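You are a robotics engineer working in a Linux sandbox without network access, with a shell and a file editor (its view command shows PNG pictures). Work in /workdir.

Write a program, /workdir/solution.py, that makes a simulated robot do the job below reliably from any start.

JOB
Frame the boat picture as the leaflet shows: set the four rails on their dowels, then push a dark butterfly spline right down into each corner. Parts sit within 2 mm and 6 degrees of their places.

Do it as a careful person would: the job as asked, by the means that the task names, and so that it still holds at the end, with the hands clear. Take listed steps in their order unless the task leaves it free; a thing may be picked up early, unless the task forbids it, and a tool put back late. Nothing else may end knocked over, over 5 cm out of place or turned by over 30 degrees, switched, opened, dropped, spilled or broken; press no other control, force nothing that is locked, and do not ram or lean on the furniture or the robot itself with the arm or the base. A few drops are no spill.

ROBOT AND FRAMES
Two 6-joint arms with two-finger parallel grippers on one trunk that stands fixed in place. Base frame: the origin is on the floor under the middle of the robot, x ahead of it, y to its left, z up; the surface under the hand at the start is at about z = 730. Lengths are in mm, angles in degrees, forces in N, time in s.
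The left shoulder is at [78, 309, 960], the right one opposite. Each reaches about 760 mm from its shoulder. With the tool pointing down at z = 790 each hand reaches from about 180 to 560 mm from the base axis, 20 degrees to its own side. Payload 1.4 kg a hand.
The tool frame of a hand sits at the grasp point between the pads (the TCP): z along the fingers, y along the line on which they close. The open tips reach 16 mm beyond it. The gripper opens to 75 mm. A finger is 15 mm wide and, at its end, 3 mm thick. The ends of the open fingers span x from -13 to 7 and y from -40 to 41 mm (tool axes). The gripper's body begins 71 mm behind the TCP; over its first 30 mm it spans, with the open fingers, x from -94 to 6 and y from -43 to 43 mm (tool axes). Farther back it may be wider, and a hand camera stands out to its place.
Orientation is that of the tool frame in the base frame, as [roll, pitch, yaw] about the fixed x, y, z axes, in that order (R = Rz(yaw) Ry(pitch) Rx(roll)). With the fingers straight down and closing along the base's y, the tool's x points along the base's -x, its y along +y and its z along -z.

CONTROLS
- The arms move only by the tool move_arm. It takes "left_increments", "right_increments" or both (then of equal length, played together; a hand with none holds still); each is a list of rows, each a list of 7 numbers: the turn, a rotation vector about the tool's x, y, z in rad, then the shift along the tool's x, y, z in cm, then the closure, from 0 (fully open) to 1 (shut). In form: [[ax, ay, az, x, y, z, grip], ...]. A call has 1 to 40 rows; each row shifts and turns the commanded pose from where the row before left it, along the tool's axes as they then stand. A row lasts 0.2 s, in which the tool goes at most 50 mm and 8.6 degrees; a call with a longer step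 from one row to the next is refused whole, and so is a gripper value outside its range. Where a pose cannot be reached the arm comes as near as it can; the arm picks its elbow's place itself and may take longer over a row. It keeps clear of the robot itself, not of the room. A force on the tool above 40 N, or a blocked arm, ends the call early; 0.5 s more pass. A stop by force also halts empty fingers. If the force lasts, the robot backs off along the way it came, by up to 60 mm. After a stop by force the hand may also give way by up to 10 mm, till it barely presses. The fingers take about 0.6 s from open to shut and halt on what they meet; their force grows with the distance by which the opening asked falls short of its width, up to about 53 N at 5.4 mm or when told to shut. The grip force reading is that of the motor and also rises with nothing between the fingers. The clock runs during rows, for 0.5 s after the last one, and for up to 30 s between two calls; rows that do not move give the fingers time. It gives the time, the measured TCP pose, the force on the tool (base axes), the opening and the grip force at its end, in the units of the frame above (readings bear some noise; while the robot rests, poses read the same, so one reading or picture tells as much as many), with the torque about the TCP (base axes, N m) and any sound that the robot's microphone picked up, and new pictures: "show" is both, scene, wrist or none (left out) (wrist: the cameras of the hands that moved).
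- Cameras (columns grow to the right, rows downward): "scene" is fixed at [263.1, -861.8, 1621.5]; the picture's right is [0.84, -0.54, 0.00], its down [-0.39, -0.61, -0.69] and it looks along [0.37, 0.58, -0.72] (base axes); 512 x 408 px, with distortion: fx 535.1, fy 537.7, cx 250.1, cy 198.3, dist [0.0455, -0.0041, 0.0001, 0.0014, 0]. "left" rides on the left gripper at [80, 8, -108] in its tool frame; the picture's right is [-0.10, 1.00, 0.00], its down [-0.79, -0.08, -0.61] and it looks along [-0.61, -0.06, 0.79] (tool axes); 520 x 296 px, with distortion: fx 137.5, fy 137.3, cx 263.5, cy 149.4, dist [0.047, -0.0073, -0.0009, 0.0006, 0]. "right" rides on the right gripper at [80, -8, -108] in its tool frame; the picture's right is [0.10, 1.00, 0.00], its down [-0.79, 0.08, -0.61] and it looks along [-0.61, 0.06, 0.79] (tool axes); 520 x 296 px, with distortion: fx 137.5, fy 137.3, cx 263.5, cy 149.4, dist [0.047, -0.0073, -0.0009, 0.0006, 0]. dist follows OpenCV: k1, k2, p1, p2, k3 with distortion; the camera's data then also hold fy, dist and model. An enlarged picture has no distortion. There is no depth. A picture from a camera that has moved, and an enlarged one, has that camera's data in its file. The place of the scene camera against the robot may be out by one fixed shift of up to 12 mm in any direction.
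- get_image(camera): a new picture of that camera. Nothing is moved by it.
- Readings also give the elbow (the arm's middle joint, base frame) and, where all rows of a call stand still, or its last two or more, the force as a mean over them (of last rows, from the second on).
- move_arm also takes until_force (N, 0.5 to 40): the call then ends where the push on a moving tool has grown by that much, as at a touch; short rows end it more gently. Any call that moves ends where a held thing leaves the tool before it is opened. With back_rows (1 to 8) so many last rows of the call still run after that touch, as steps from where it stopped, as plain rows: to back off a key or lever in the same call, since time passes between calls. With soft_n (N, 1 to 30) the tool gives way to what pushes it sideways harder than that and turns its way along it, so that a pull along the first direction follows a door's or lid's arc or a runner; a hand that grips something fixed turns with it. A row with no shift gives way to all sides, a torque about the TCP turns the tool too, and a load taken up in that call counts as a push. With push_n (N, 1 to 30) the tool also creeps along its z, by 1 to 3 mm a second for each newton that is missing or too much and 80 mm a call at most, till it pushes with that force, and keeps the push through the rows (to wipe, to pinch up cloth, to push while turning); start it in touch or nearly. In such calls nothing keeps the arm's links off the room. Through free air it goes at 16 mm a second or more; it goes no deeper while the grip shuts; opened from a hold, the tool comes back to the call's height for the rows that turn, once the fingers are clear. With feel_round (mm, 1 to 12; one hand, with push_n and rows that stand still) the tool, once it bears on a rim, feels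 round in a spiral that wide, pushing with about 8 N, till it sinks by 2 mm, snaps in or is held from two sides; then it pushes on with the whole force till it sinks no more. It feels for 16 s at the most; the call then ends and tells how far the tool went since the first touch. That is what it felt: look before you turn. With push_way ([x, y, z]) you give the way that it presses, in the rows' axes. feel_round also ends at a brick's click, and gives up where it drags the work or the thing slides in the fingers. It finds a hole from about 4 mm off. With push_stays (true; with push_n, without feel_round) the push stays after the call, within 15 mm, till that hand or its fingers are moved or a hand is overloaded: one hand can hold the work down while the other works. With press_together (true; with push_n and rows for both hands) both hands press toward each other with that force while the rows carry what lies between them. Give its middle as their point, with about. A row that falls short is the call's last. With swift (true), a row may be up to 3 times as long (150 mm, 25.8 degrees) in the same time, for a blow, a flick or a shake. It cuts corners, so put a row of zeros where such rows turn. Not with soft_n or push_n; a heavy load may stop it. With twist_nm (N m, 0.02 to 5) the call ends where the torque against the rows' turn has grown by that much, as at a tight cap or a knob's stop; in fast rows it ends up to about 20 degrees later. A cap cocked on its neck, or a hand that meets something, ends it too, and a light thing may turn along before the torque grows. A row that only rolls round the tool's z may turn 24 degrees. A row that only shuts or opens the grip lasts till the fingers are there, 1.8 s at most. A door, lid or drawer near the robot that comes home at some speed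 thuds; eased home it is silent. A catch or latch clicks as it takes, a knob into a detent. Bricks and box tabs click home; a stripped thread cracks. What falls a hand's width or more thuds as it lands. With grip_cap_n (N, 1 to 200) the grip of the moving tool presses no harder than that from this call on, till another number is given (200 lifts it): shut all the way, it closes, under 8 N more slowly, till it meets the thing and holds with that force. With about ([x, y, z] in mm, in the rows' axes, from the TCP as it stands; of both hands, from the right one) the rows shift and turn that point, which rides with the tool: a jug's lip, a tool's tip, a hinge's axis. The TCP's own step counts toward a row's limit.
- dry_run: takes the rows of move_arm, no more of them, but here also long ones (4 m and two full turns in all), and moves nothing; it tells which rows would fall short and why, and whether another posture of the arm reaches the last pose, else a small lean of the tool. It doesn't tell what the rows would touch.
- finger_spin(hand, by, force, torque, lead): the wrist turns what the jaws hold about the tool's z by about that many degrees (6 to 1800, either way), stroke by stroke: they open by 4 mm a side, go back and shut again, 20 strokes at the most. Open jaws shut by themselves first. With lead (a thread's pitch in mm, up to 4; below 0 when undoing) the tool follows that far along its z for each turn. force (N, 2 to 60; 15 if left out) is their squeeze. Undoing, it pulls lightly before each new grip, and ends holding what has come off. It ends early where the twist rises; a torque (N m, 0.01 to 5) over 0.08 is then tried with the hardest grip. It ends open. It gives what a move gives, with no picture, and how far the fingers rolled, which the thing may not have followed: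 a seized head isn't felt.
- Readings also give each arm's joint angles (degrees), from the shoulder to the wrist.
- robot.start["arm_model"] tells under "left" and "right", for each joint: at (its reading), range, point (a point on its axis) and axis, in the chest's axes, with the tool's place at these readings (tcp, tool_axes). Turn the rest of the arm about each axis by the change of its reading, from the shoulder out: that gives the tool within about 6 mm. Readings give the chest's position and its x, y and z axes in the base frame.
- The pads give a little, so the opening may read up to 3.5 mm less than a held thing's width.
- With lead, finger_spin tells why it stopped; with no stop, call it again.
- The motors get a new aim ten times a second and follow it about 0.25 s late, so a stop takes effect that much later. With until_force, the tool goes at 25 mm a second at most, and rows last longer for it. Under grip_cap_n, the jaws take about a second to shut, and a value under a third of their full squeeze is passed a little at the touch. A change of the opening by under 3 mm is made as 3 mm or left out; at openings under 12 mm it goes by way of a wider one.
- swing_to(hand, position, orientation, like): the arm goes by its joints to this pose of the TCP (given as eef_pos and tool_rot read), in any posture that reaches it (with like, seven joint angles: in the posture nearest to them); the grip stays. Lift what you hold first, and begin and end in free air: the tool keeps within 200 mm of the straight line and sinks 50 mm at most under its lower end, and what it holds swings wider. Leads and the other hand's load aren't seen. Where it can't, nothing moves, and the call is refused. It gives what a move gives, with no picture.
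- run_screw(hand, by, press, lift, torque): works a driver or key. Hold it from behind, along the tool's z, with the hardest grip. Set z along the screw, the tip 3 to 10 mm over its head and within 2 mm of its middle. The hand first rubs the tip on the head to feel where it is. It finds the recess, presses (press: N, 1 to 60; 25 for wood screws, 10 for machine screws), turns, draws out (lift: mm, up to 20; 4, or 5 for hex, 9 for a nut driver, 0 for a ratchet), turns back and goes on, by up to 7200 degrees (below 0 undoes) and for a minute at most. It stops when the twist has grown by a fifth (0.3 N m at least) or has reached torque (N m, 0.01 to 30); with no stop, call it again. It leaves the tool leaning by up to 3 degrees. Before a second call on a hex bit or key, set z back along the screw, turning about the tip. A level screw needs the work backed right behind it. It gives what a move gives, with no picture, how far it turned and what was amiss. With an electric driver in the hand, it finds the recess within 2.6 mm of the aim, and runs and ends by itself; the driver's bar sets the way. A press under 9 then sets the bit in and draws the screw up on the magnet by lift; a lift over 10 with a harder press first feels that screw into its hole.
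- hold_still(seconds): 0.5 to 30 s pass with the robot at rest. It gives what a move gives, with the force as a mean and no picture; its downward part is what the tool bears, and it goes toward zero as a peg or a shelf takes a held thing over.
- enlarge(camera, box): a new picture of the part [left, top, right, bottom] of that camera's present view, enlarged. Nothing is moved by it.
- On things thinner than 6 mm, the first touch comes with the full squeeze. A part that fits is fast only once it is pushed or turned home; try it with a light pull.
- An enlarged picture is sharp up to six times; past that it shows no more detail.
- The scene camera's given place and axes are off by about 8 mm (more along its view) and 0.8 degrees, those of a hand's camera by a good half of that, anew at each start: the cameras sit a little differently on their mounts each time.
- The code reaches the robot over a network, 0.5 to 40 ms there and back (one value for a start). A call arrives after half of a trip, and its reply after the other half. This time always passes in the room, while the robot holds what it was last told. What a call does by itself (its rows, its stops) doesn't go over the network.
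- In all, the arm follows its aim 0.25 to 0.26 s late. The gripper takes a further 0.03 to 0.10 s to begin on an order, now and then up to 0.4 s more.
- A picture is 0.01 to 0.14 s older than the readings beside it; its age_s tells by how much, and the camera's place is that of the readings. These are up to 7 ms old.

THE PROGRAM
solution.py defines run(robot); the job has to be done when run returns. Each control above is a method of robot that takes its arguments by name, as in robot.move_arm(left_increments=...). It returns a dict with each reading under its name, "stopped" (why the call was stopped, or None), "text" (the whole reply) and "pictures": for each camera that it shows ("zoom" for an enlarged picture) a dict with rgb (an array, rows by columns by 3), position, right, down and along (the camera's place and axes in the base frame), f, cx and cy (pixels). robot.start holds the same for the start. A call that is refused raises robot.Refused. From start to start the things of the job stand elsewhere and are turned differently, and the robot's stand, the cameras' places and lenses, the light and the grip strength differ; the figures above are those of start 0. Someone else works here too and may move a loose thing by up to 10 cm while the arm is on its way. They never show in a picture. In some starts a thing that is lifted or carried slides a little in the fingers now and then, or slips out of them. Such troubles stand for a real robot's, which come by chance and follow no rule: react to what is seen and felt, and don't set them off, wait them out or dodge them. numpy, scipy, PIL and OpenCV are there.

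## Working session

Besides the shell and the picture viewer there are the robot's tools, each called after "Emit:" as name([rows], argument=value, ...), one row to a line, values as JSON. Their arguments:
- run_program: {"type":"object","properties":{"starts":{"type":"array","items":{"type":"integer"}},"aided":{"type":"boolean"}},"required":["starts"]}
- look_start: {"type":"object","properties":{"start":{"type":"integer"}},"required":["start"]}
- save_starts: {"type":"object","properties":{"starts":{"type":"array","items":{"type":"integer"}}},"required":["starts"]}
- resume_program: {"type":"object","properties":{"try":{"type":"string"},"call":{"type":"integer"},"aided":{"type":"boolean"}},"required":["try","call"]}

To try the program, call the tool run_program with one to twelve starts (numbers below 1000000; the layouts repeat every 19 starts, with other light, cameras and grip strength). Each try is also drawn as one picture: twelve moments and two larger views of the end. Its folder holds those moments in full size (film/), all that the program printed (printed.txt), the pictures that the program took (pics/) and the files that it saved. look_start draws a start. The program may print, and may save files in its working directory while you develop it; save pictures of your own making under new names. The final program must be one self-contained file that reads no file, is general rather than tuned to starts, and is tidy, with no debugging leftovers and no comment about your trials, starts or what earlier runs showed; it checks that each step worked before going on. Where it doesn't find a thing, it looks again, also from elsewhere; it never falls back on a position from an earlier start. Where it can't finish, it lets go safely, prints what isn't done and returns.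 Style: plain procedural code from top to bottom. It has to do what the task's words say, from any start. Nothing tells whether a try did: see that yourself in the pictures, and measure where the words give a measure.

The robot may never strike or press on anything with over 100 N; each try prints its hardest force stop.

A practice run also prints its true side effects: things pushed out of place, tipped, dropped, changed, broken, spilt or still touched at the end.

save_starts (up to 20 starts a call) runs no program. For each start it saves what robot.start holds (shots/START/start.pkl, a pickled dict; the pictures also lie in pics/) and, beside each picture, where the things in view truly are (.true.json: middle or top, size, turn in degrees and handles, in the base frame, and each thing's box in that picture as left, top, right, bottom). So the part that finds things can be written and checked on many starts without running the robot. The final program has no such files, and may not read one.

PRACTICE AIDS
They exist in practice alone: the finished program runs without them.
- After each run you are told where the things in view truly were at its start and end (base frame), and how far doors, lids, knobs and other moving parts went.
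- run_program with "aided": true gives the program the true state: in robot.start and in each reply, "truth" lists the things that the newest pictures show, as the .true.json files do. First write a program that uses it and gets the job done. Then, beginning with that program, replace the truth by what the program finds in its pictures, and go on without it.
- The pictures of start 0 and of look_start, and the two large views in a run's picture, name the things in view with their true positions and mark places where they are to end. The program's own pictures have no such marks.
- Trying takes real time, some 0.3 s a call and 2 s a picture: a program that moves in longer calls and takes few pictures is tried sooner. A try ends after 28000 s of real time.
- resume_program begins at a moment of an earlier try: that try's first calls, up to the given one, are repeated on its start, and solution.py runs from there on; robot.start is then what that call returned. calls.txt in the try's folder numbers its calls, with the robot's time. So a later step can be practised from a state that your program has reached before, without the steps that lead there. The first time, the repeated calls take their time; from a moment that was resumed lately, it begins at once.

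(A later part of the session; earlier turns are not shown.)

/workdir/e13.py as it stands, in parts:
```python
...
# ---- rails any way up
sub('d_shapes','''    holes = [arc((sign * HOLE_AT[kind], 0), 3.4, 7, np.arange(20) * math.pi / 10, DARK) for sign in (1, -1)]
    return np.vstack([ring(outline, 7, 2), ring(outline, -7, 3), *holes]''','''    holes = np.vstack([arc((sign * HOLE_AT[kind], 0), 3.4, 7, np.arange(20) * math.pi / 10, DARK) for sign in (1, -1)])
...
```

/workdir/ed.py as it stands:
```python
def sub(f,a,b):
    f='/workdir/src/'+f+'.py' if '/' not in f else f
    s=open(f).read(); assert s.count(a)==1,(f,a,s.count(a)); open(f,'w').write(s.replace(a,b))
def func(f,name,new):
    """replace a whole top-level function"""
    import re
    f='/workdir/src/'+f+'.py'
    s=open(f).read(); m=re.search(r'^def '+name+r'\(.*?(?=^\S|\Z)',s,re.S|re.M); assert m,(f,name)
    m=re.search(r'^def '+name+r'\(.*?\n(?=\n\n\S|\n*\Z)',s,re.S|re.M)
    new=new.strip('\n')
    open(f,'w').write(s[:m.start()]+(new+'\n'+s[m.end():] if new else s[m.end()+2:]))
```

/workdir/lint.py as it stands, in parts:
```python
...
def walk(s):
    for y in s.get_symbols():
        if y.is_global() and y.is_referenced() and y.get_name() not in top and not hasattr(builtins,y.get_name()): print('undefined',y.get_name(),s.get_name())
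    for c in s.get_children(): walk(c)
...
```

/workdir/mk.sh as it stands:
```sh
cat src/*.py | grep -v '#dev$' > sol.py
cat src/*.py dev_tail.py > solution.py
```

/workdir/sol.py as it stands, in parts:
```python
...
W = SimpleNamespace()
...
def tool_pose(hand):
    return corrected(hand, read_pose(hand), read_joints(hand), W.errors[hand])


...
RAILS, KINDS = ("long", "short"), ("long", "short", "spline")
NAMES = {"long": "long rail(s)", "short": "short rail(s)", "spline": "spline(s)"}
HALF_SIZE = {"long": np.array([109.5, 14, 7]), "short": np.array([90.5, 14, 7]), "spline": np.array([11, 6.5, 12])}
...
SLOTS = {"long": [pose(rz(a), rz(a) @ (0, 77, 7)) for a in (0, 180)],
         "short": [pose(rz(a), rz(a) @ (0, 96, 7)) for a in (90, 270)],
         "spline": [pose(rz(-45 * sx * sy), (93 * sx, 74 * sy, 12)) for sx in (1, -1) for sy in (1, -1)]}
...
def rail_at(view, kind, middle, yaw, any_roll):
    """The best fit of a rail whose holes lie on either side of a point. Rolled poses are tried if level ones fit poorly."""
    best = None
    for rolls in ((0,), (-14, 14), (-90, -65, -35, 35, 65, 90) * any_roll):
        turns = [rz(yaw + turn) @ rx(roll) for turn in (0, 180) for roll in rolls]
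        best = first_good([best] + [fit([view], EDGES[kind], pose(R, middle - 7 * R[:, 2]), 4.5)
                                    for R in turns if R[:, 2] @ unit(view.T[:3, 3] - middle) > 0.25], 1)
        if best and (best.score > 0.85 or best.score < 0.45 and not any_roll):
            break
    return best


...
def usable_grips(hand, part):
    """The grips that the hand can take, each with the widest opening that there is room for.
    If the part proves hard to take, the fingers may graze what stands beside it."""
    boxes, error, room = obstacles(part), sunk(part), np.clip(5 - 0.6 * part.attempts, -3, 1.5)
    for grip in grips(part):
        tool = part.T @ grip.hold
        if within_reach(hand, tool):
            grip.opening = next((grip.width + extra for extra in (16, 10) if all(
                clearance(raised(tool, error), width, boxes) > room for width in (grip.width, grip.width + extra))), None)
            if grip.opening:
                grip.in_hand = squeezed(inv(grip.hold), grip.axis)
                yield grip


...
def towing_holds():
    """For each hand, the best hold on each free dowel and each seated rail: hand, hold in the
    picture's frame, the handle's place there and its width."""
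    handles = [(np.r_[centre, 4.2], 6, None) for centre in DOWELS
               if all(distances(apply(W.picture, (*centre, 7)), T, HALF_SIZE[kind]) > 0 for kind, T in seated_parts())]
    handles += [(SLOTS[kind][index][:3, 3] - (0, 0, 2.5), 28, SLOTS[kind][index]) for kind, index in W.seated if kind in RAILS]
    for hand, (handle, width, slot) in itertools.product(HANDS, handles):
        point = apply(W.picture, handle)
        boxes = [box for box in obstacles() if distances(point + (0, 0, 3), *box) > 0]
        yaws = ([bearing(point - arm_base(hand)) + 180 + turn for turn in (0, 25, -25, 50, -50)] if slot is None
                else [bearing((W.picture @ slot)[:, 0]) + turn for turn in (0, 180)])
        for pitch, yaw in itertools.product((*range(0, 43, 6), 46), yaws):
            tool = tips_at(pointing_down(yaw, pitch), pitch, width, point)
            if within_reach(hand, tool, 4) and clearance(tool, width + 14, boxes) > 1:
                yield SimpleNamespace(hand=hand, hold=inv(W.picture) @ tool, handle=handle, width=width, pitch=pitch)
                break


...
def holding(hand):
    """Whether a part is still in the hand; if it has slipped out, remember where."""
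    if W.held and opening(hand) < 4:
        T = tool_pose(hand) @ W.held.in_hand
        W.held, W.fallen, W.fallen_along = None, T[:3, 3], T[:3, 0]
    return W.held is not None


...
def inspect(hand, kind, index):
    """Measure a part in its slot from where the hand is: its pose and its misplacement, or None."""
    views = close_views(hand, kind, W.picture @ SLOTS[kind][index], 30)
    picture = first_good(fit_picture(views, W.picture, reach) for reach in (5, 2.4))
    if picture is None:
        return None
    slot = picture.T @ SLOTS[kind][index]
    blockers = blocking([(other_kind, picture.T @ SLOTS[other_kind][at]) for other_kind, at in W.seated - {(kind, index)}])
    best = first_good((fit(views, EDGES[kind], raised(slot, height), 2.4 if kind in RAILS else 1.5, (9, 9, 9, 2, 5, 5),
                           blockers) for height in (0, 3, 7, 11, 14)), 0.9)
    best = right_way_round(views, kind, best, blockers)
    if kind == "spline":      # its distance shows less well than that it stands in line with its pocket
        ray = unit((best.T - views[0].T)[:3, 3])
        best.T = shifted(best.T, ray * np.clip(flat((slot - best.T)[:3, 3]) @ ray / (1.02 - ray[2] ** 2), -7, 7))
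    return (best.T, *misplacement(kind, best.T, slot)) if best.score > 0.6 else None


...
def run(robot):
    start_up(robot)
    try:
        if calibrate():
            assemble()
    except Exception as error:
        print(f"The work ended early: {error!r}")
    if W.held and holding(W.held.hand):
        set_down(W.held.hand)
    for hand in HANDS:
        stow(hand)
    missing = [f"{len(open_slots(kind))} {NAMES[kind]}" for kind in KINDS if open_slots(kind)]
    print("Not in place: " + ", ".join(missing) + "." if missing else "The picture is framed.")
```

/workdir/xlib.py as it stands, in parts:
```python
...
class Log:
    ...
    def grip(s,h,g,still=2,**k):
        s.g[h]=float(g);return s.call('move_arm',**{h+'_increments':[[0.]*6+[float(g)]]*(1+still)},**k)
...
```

```bash
cd /workdir; python - <<'E'
from ed import *
sub('f_find','''point. Rolled poses are tried if level ones fit poorly."""''','''point.
    Rolled poses are tried if level ones fit poorly."""''')
sub('g_plan','''boxes) > room for width in (grip.width, grip.width + extra))), None)''','''boxes) > room
                for width in (grip.width, grip.width + extra))), None)''')
sub('g_plan','''28, SLOTS[kind][index]) for kind, index in W.seated if kind in RAILS]''','''28, SLOTS[kind][index])
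                for kind, index in W.seated if kind in RAILS]''')
sub('h_do','''SLOTS[other_kind][at]) for other_kind, at in W.seated - {(kind, index)}])''','''SLOTS[other_kind][at])
                         for other_kind, at in W.seated - {(kind, index)}])''')
E
sh mk.sh; python - <<'E'
import ast
def d(p):
    t=ast.parse(open(p).read())
    for n in ast.walk(t):
        if isinstance(n,ast.FunctionDef) and ast.get_docstring(n): n.body[0].value.value=''
    return ast.dump(t)
print(d('/tmp/before.py')==d('/workdir/sol.py'))
E
awk 'length>120' sol.py | wc -l; cp sol.py solution.py; cp solution.py ver/026.py; rm -rf ver/src026; cp -r src ver/src026
```

```text
True
0
```

Emit:
run_program(starts=[112,113,114,115,116,117,118,119,120,121,122,123])

```text
start 112: the program ran to its end; ended at 856 s after 710 calls; force stops 0; side effects: none; picture: runs/026_start112/film.png
truly, at the start (base frame, mm): boat picture middle [552.0, 92.0, 744.0], turned -150.0 degrees; long rail middle [628.0, 429.0, 746.0], turned -77.0 degrees; short rail middle [557.0, 402.0, 746.0], turned -74.0 degrees; butterfly spline middle [477.0, 414.0, 751.0], turned -67.0 degrees; butterfly spline middle [418.0, 248.0, 742.0], turned -178.0 degrees; long rail middle [625.0, -188.0, 746.0], turned 91.0 degrees; short rail middle [552.0, -238.0, 746.0], turned -77.0 degrees; butterfly spline middle [435.0, -176.0, 751.0], turned 26.0 degrees; butterfly spline middle [475.0, -211.0, 751.0], turned -4.0 degrees; right rail board middle [545.0, -190.0, 734.0], turned -89.0 degrees; left rail board middle [550.0, 411.0, 734.0], turned -77.0 degrees
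truly, at the end (base frame, mm): boat picture middle [381.0, 39.0, 744.0], turned -176.0 degrees; long rail middle [376.0, 116.0, 751.0], turned -176.0 degrees; short rail middle [477.0, 45.0, 751.0], turned 94.0 degrees; butterfly spline middle [283.0, 106.0, 756.0], turned -131.0 degrees; butterfly spline middle [469.0, 119.0, 756.0], turned -41.0 degrees; long rail middle [387.0, -38.0, 751.0], turned 4.0 degrees; short rail middle [285.0, 32.0, 751.0], turned -86.0 degrees; butterfly spline middle [294.0, -42.0, 756.0], turned 140.0 degrees; butterfly spline middle [480.0, -29.0, 756.0], turned 49.0 degrees; left rail board middle [550.0, 411.0, 734.0], turned -77.0 degrees; right rail board middle [545.0, -190.0, 734.0], turned -89.0 degrees
The picture is framed.

start 113: the program ran to its end; ended at 1043 s after 880 calls; force stops 0; side effects: none; picture: runs/026_start113/film.png
truly, at the start (base frame, mm): boat picture middle [693.0, -18.0, 744.0], turned -88.0 degrees; long rail middle [677.0, 291.0, 746.0], turned -87.0 degrees; short rail middle [567.0, 291.0, 746.0], turned -100.0 degrees; butterfly spline middle [434.0, 299.0, 742.0], turned -65.0 degrees; butterfly spline middle [485.0, 142.0, 742.0], turned 34.0 degrees; long rail middle [654.0, -383.0, 746.0], turned -118.0 degrees; short rail middle [592.0, -309.0, 746.0], turned 80.0 degrees; butterfly spline middle [498.0, -226.0, 751.0], turned -119.0 degrees; butterfly spline middle [512.0, -322.0, 751.0], turned -18.0 degrees; right rail board middle [585.0, -318.0, 734.0], turned -103.0 degrees
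truly, at the end (base frame, mm): boat picture middle [385.0, -24.0, 744.0], turned -97.0 degrees; long rail middle [308.0, -15.0, 751.0], turned -97.0 degrees; short rail middle [396.0, 71.0, 751.0], turned 173.0 degrees; butterfly spline middle [468.0, 59.0, 756.0], turned -52.0 degrees; butterfly spline middle [322.0, 77.0, 756.0], turned 38.0 degrees; long rail middle [461.0, -34.0, 751.0], turned 83.0 degrees; short rail middle [373.0, -120.0, 751.0], turned -7.0 degrees; butterfly spline middle [448.0, -126.0, 756.0], turned -142.0 degrees; butterfly spline middle [300.0, -108.0, 756.0], turned -52.0 degrees; right rail board middle [585.0, -318.0, 734.0], turned -103.0 degrees; left rail board middle [597.0, 286.0, 734.0], turned -87.0 degrees
The picture is framed.

start 114: the program ran to its end; ended at 919 s after 799 calls; force stops 0; side effects: none; picture: runs/026_start114/film.png
truly, at the start (base frame, mm): boat picture middle [614.0, -62.0, 744.0], turned -165.0 degrees; long rail middle [628.0, 230.0, 746.0], turned -90.0 degrees; short rail middle [553.0, 220.0, 746.0], turned -87.0 degrees; butterfly spline middle [478.0, 250.0, 751.0], turned -80.0 degrees; butterfly spline middle [366.0, 134.0, 742.0], turned 4.0 degrees; long rail middle [614.0, -413.0, 746.0], turned 98.0 degrees; short rail middle [541.0, -347.0, 746.0], turned 82.0 degrees; butterfly spline middle [455.0, -240.0, 751.0], turned 49.0 degrees; butterfly spline middle [458.0, -346.0, 751.0], turned -131.0 degrees; right rail board middle [534.0, -356.0, 734.0], turned -101.0 degrees; left rail board middle [548.0, 230.0, 734.0], turned -90.0 degrees
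truly, at the end (base frame, mm): boat picture middle [374.0, -20.0, 744.0], turned 172.0 degrees; long rail middle [385.0, 56.0, 751.0], turned 172.0 degrees; short rail middle [279.0, -8.0, 751.0], turned -98.0 degrees; butterfly spline middle [292.0, 65.0, 756.0], turned -143.0 degrees; butterfly spline middle [477.0, 41.0, 756.0], turned -53.0 degrees; long rail middle [364.0, -97.0, 751.0], turned -7.0 degrees; short rail middle [470.0, -33.0, 751.0], turned 82.0 degrees; butterfly spline middle [272.0, -82.0, 756.0], turned 127.0 degrees; butterfly spline middle [457.0, -105.0, 756.0], turned -143.0 degrees; right rail board middle [534.0, -356.0, 734.0], turned -101.0 degrees; left rail board middle [548.0, 230.0, 734.0], turned -90.0 degrees
The picture is framed.

start 115: the program ran to its end; ended at 952 s after 920 calls; force stops 0; side effects: none; picture: runs/026_start115/film.png
truly, at the start (base frame, mm): boat picture middle [552.0, 42.0, 744.0], turned 86.0 degrees; long rail middle [665.0, 442.0, 744.0], turned -59.0 degrees; short rail middle [538.0, 368.0, 746.0], turned -86.0 degrees; butterfly spline middle [463.0, 397.0, 751.0], turned -79.0 degrees; butterfly spline middle [415.0, 333.0, 751.0], turned 113.0 degrees; long rail middle [661.0, -296.0, 744.0], turned 103.0 degrees; short rail middle [518.0, -257.0, 746.0], turned -92.0 degrees; butterfly spline middle [440.0, -154.0, 751.0], turned 65.0 degrees; butterfly spline middle [447.0, -318.0, 751.0], turned -171.0 degrees; right rail board middle [530.0, -264.0, 734.0], turned -89.0 degrees; left rail board middle [533.0, 378.0, 734.0], turned -89.0 degrees
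truly, at the end (base frame, mm): boat picture middle [394.0, 27.0, 744.0], turned 97.0 degrees; long rail middle [470.0, 37.0, 751.0], turned 97.0 degrees; short rail middle [382.0, 123.0, 751.0], turned -173.0 degrees; butterfly spline middle [456.0, 129.0, 756.0], turned -38.0 degrees; butterfly spline middle [309.0, 111.0, 756.0], turned 52.0 degrees; long rail middle [317.0, 18.0, 751.0], turned -83.0 degrees; short rail middle [406.0, -68.0, 751.0], turned 8.0 degrees; butterfly spline middle [332.0, -74.0, 756.0], turned 141.0 degrees; butterfly spline middle [478.0, -55.0, 756.0], turned -128.0 degrees; left rail board middle [533.0, 378.0, 734.0], turned -89.0 degrees; right rail board middle [530.0, -264.0, 734.0], turned -89.0 degrees
The picture is framed.

start 116: the program ran to its end; ended at 1008 s after 846 calls; force stops 0; side effects: none; picture: runs/026_start116/film.png
truly, at the start (base frame, mm): boat picture middle [714.0, 91.0, 744.0], turned -84.0 degrees; long rail middle [694.0, 408.0, 745.0], turned 75.0 degrees; short rail middle [569.0, 378.0, 746.0], turned -95.0 degrees; butterfly spline middle [499.0, 419.0, 751.0], turned -88.0 degrees; butterfly spline middle [482.0, 302.0, 751.0], turned -62.0 degrees; long rail middle [646.0, -264.0, 746.0], turned -64.0 degrees; short rail middle [548.0, -194.0, 746.0], turned -88.0 degrees; butterfly spline middle [463.0, -168.0, 751.0], turned -51.0 degrees; butterfly spline middle [465.0, -217.0, 751.0], turned -75.0 degrees; left rail board middle [566.0, 389.0, 734.0], turned -98.0 degrees; right rail board middle [560.0, -217.0, 734.0], turned -93.0 degrees
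truly, at the end (base frame, mm): boat picture middle [378.0, 53.0, 744.0], turned -84.0 degrees; long rail middle [454.0, 61.0, 751.0], turned 96.0 degrees; short rail middle [368.0, 149.0, 751.0], turned -174.0 degrees; butterfly spline middle [442.0, 153.0, 756.0], turned -39.0 degrees; butterfly spline middle [295.0, 138.0, 756.0], turned -129.0 degrees; long rail middle [301.0, 45.0, 751.0], turned -85.0 degrees; short rail middle [387.0, -43.0, 751.0], turned 6.0 degrees; butterfly spline middle [312.0, -47.0, 756.0], turned -39.0 degrees; butterfly spline middle [460.0, -32.0, 756.0], turned -130.0 degrees; left rail board middle [566.0, 389.0, 734.0], turned -98.0 degrees; right rail board middle [560.0, -217.0, 734.0], turned -93.0 degrees
The picture is framed.

start 117: the program ran to its end; ended at 978 s after 871 calls; force stops 0; side effects: none; picture: runs/026_start117/film.png
truly, at the start (base frame, mm): boat picture middle [535.0, 149.0, 744.0], turned -101.0 degrees; long rail middle [659.0, 471.0, 744.0], turned -131.0 degrees; short rail middle [512.0, 447.0, 746.0], turned 77.0 degrees; butterfly spline middle [454.0, 484.0, 751.0], turned -85.0 degrees; butterfly spline middle [414.0, 396.0, 751.0], turned -91.0 degrees; long rail middle [618.0, -203.0, 746.0], turned 75.0 degrees; short rail middle [548.0, -174.0, 746.0], turned 78.0 degrees; butterfly spline middle [409.0, -4.0, 742.0], turned -44.0 degrees; butterfly spline middle [468.0, -183.0, 751.0], turned -20.0 degrees; left rail board middle [522.0, 457.0, 734.0], turned -95.0 degrees; right rail board middle [541.0, -182.0, 734.0], turned -105.0 degrees
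truly, at the end (base frame, mm): boat picture middle [393.0, 63.0, 744.0], turned -129.0 degrees; long rail middle [333.0, 112.0, 751.0], turned -129.0 degrees; short rail middle [454.0, 138.0, 751.0], turned 141.0 degrees; butterfly spline middle [394.0, 182.0, 756.0], turned -175.0 degrees; butterfly spline middle [510.0, 89.0, 756.0], turned -84.0 degrees; long rail middle [453.0, 15.0, 751.0], turned 51.0 degrees; short rail middle [333.0, -12.0, 751.0], turned -39.0 degrees; butterfly spline middle [393.0, -56.0, 756.0], turned 6.0 degrees; butterfly spline middle [277.0, 37.0, 756.0], turned -84.0 degrees; left rail board middle [522.0, 457.0, 734.0], turned -95.0 degrees; right rail board middle [541.0, -182.0, 734.0], turned -105.0 degrees
The picture is framed.

start 118: the program ran to its end; ended at 967 s after 861 calls; force stops 0; side effects: none; picture: runs/026_start118/film.png
truly, at the start (base frame, mm): boat picture middle [611.0, 88.0, 744.0], turned 10.0 degrees; long rail middle [628.0, 380.0, 746.0], turned -90.0 degrees; short rail middle [519.0, 384.0, 746.0], turned -93.0 degrees; butterfly spline middle [478.0, 400.0, 751.0], turned -80.0 degrees; butterfly spline middle [382.0, 316.0, 742.0], turned -53.0 degrees; long rail middle [625.0, -233.0, 746.0], turned 95.0 degrees; short rail middle [550.0, -230.0, 746.0], turned 98.0 degrees; butterfly spline middle [355.0, -117.0, 742.0], turned -74.0 degrees; butterfly spline middle [477.0, -265.0, 751.0], turned 0.0 degrees; right rail board middle [546.0, -240.0, 734.0], turned -85.0 degrees; left rail board middle [548.0, 380.0, 734.0], turned -90.0 degrees
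truly, at the end (base frame, mm): boat picture middle [382.0, 35.0, 744.0], turned 94.0 degrees; long rail middle [459.0, 40.0, 751.0], turned 94.0 degrees; short rail middle [375.0, 131.0, 751.0], turned -176.0 degrees; butterfly spline middle [450.0, 133.0, 756.0], turned -41.0 degrees; butterfly spline middle [302.0, 123.0, 756.0], turned -131.0 degrees; long rail middle [305.0, 30.0, 751.0], turned -86.0 degrees; short rail middle [388.0, -61.0, 751.0], turned 4.0 degrees; butterfly spline middle [314.0, -63.0, 756.0], turned -41.0 degrees; butterfly spline middle [462.0, -52.0, 756.0], turned 49.0 degrees; left rail board middle [548.0, 380.0, 734.0], turned -90.0 degrees; right rail board middle [546.0, -240.0, 734.0], turned -85.0 degrees
The picture is framed.

start 119: the program ran to its end; ended at 806 s after 734 calls; force stops 0; side effects: none; picture: runs/026_start119/film.png
truly, at the start (base frame, mm): boat picture middle [516.0, 19.0, 744.0], turned -90.0 degrees; long rail middle [646.0, 333.0, 746.0], turned 59.0 degrees; short rail middle [488.0, 391.0, 746.0], turned -173.0 degrees; butterfly spline middle [437.0, 295.0, 751.0], turned -23.0 degrees; butterfly spline middle [416.0, 203.0, 751.0], turned 46.0 degrees; long rail middle [604.0, -277.0, 746.0], turned 90.0 degrees; short rail middle [529.0, -267.0, 746.0], turned 93.0 degrees; butterfly spline middle [424.0, -181.0, 751.0], turned 69.0 degrees; butterfly spline middle [454.0, -297.0, 751.0], turned -5.0 degrees; right rail board middle [524.0, -277.0, 734.0], turned -90.0 degrees; left rail board middle [523.0, 297.0, 734.0], turned -96.0 degrees
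truly, at the end (base frame, mm): boat picture middle [386.0, -20.0, 744.0], turned -109.0 degrees; long rail middle [313.0, 5.0, 751.0], turned -109.0 degrees; short rail middle [417.0, 71.0, 751.0], turned 161.0 degrees; butterfly spline middle [346.0, 91.0, 756.0], turned -153.0 degrees; butterfly spline middle [486.0, 44.0, 756.0], turned 116.0 degrees; long rail middle [459.0, -45.0, 751.0], turned 72.0 degrees; short rail middle [356.0, -112.0, 751.0], turned -19.0 degrees; butterfly spline middle [286.0, -84.0, 756.0], turned 117.0 degrees; butterfly spline middle [428.0, -132.0, 756.0], turned 27.0 degrees; left rail board middle [523.0, 297.0, 734.0], turned -96.0 degrees; right rail board middle [523.0, -278.0, 734.0], turned -90.0 degrees
The picture is framed.

start 120: the program ran to its end; ended at 891 s after 751 calls; force stops 0; side effects: none; picture: runs/026_start120/film.png
truly, at the start (base frame, mm): boat picture middle [579.0, 69.0, 744.0], turned 80.0 degrees; long rail middle [597.0, 433.0, 746.0], turned -1.0 degrees; short rail middle [493.0, 290.0, 746.0], turned -33.0 degrees; butterfly spline middle [463.0, 388.0, 751.0], turned -79.0 degrees; butterfly spline middle [388.0, 238.0, 742.0], turned -92.0 degrees; long rail middle [629.0, -258.0, 746.0], turned 78.0 degrees; short rail middle [544.0, -257.0, 746.0], turned 77.0 degrees; butterfly spline middle [457.0, -143.0, 751.0], turned -170.0 degrees; butterfly spline middle [464.0, -266.0, 751.0], turned -21.0 degrees; left rail board middle [534.0, 370.0, 734.0], turned -89.0 degrees; right rail board middle [537.0, -265.0, 734.0], turned -106.0 degrees
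truly, at the end (base frame, mm): boat picture middle [371.0, 37.0, 744.0], turned 97.0 degrees; long rail middle [447.0, 47.0, 751.0], turned 97.0 degrees; short rail middle [359.0, 133.0, 751.0], turned -173.0 degrees; butterfly spline middle [433.0, 139.0, 756.0], turned -38.0 degrees; butterfly spline middle [286.0, 120.0, 756.0], turned -128.0 degrees; long rail middle [294.0, 28.0, 751.0], turned -83.0 degrees; short rail middle [383.0, -58.0, 751.0], turned 7.0 degrees; butterfly spline middle [309.0, -64.0, 756.0], turned -37.0 degrees; butterfly spline middle [456.0, -45.0, 756.0], turned -128.0 degrees; left rail board middle [534.0, 370.0, 734.0], turned -89.0 degrees; right rail board middle [537.0, -265.0, 734.0], turned -106.0 degrees
The picture is framed.

start 121: the program ran to its end; ended at 839 s after 683 calls; force stops 0; side effects: none; picture: runs/026_start121/film.png
truly, at the start (base frame, mm): boat picture middle [501.0, 116.0, 744.0], turned -165.0 degrees; long rail middle [603.0, 444.0, 746.0], turned 82.0 degrees; short rail middle [534.0, 393.0, 746.0], turned -77.0 degrees; butterfly spline middle [455.0, 410.0, 751.0], turned -70.0 degrees; butterfly spline middle [455.0, 315.0, 751.0], turned -141.0 degrees; long rail middle [628.0, -190.0, 746.0], turned 90.0 degrees; short rail middle [558.0, -202.0, 746.0], turned -82.0 degrees; butterfly spline middle [409.0, -91.0, 736.0], turned -93.0 degrees; butterfly spline middle [479.0, -185.0, 751.0], turned 179.0 degrees; left rail board middle [527.0, 402.0, 734.0], turned -80.0 degrees; right rail board middle [548.0, -190.0, 734.0], turned -90.0 degrees
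truly, at the end (base frame, mm): boat picture middle [389.0, 30.0, 744.0], turned -174.0 degrees; long rail middle [381.0, 107.0, 751.0], turned -174.0 degrees; short rail middle [485.0, 41.0, 751.0], turned 97.0 degrees; butterfly spline middle [474.0, 114.0, 756.0], turned -38.0 degrees; butterfly spline middle [289.0, 94.0, 756.0], turned -128.0 degrees; long rail middle [398.0, -46.0, 751.0], turned 6.0 degrees; short rail middle [294.0, 20.0, 751.0], turned -84.0 degrees; butterfly spline middle [491.0, -33.0, 756.0], turned -129.0 degrees; butterfly spline middle [305.0, -53.0, 756.0], turned -37.0 degrees; left rail board middle [527.0, 402.0, 734.0], turned -80.0 degrees; right rail board middle [548.0, -190.0, 734.0], turned -90.0 degrees
The picture is framed.

start 122: the program ran to its end; ended at 803 s after 686 calls; force stops 0; side effects: none; picture: runs/026_start122/film.png
truly, at the start (base frame, mm): boat picture middle [622.0, 4.0, 744.0], turned -38.0 degrees; long rail middle [615.0, 299.0, 746.0], turned -103.0 degrees; short rail middle [532.0, 329.0, 746.0], turned 89.0 degrees; butterfly spline middle [473.0, 353.0, 751.0], turned -93.0 degrees; butterfly spline middle [423.0, 255.0, 751.0], turned 4.0 degrees; long rail middle [602.0, -362.0, 746.0], turned 60.0 degrees; short rail middle [512.0, -288.0, 746.0], turned 90.0 degrees; butterfly spline middle [425.0, -251.0, 751.0], turned -146.0 degrees; butterfly spline middle [431.0, -351.0, 751.0], turned -111.0 degrees; left rail board middle [537.0, 317.0, 734.0], turned -103.0 degrees; right rail board middle [507.0, -298.0, 734.0], turned -93.0 degrees
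truly, at the end (base frame, mm): boat picture middle [388.0, 41.0, 744.0], turned -82.0 degrees; long rail middle [465.0, 51.0, 751.0], turned 98.0 degrees; short rail middle [375.0, 135.0, 751.0], turned -172.0 degrees; butterfly spline middle [449.0, 143.0, 756.0], turned -37.0 degrees; butterfly spline middle [301.0, 122.0, 756.0], turned 53.0 degrees; long rail middle [312.0, 30.0, 751.0], turned -82.0 degrees; short rail middle [402.0, -54.0, 751.0], turned 8.0 degrees; butterfly spline middle [328.0, -62.0, 756.0], turned -37.0 degrees; butterfly spline middle [475.0, -41.0, 756.0], turned -127.0 degrees; right rail board middle [507.0, -298.0, 734.0], turned -93.0 degrees; left rail board middle [537.0, 317.0, 734.0], turned -103.0 degrees
The picture is framed.

start 123: the program ran to its end; ended at 887 s after 771 calls; force stops 0; side effects: none; picture: runs/026_start123/film.png
truly, at the start (base frame, mm): boat picture middle [610.0, 62.0, 744.0], turned -5.0 degrees; long rail middle [620.0, 342.0, 746.0], turned -84.0 degrees; short rail middle [547.0, 325.0, 746.0], turned -81.0 degrees; butterfly spline middle [473.0, 328.0, 751.0], turned -26.0 degrees; butterfly spline middle [412.0, 205.0, 736.0], turned -92.0 degrees; long rail middle [611.0, -311.0, 746.0], turned -79.0 degrees; short rail middle [506.0, -314.0, 746.0], turned 98.0 degrees; butterfly spline middle [429.0, -147.0, 751.0], turned -142.0 degrees; butterfly spline middle [445.0, -300.0, 751.0], turned -21.0 degrees; left rail board middle [541.0, 334.0, 734.0], turned -84.0 degrees; right rail board middle [521.0, -263.0, 734.0], turned -92.0 degrees
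truly, at the end (base frame, mm): boat picture middle [378.0, 15.0, 744.0], turned 10.0 degrees; long rail middle [365.0, 91.0, 751.0], turned -170.0 degrees; short rail middle [472.0, 32.0, 751.0], turned 100.0 degrees; butterfly spline middle [273.0, 72.0, 756.0], turned -125.0 degrees; butterfly spline middle [457.0, 104.0, 756.0], turned -35.0 degrees; long rail middle [391.0, -61.0, 751.0], turned 10.0 degrees; short rail middle [283.0, -2.0, 751.0], turned -80.0 degrees; butterfly spline middle [298.0, -74.0, 756.0], turned -35.0 degrees; butterfly spline middle [482.0, -41.0, 756.0], turned -125.0 degrees; left rail board middle [541.0, 334.0, 734.0], turned -84.0 degrees; right rail board middle [521.0, -263.0, 734.0], turned -92.0 degrees
The picture is framed.
```

View /workdir/runs/026_start115/film.png

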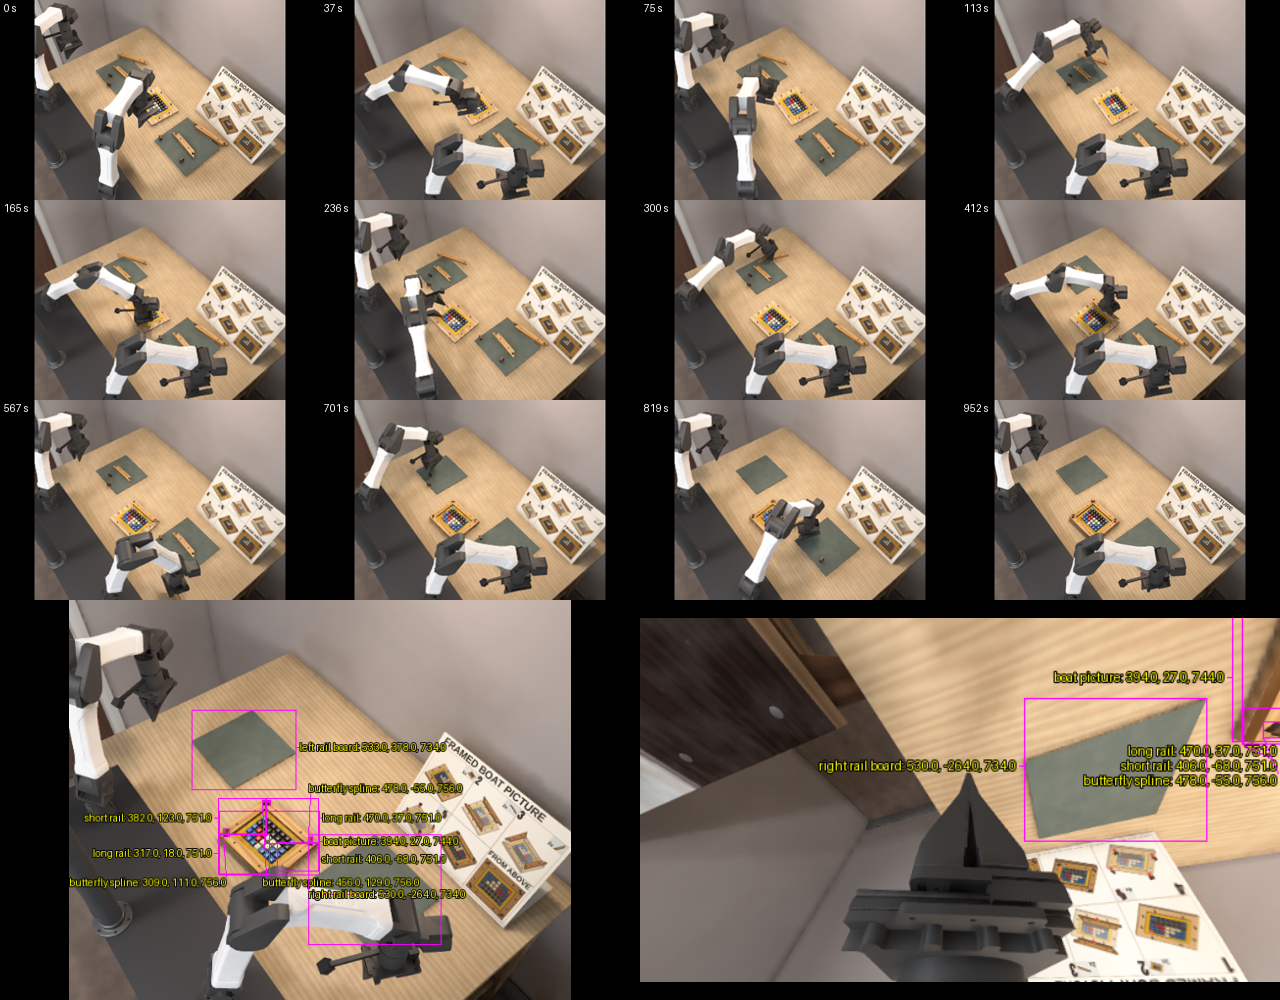

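```bash
cd /workdir; ls runs/026_start115 runs/026_start115/film; head -5 runs/026_start115/calls.txt | cut -c1-200; grep -c -iE "left the tool" runs/026_*/calls.txt; grep -h -iE "left the tool" runs/024_start108/calls.txt | cut -c1-200; cut -d' ' -f1-1 /dev/null; cat runs/026_*/calls.txt | grep -iE "stop" | cut -c1-160 | head
```

```text
runs/026_start115:
calls.txt
film
film.png
pics
printed.txt
solution.py

runs/026_start115/film:
00_0s.png
01_37s.png
02_75s.png
03_113s.png
04_165s.png
05_236s.png
06_300s.png
07_412s.png
08_567s.png
09_701s.png
10_819s.png
11_952s.png
1 3.1 s move_arm
2 5.8 s move_arm
3 7.4 s move_arm
4 7.4 s enlarge
5 7.4 s enlarge
runs/026_start112/calls.txt:0
runs/026_start113/calls.txt:0
runs/026_start114/calls.txt:0
runs/026_start115/calls.txt:0
runs/026_start116/calls.txt:0
runs/026_start117/calls.txt:0
runs/026_start118/calls.txt:0
runs/026_start119/calls.txt:0
runs/026_start120/calls.txt:0
runs/026_start121/calls.txt:0
runs/026_start122/calls.txt:0
runs/026_start123/calls.txt:0
```

```bash
cd /workdir; python - <<'E'
from ed import *
sub('d_shapes','''NAMES = {"long": "long rail(s)", "short": "short rail(s)", "spline": "spline(s)"}''','''NAMES = {"long": "long rail", "short": "short rail", "spline": "spline"}''')
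sub('z_run','''{NAMES[kind]}" for''','''{NAMES[kind]}(s)" for''')
sub('h_do','''        T = tool_pose(hand) @ W.held.in_hand
        W.held, W.fallen, W.fallen_along''','''        print(f"A {NAMES[W.held.kind]} slipped out of the {hand} hand.")
        T = tool_pose(hand) @ W.held.in_hand
        W.held, W.fallen, W.fallen_along''')
E
sh mk.sh; cp sol.py solution.py; diff ver/026.py solution.py; cp solution.py ver/027.py; python lint.py | grep -v undefined
```

```text
602c602
< NAMES = {"long": "long rail(s)", "short": "short rail(s)", "spline": "spline(s)"}
---
> NAMES = {"long": "long rail", "short": "short rail", "spline": "spline"}
1593a1594
>         print(f"A {NAMES[W.held.kind]} slipped out of the {hand} hand.")
1971c1972
<     missing = [f"{len(open_slots(kind))} {NAMES[kind]}" for kind in KINDS if open_slots(kind)]
---
>     missing = [f"{len(open_slots(kind))} {NAMES[kind]}(s)" for kind in KINDS if open_slots(kind)]
unused top: ['run'] dups: set()
unused in picture_edges {'view'}
unused in finger_edges {'eye', 'coarse'}
attrs never read {None}
lines 1973 longest 120 over 120: 0
[]
```

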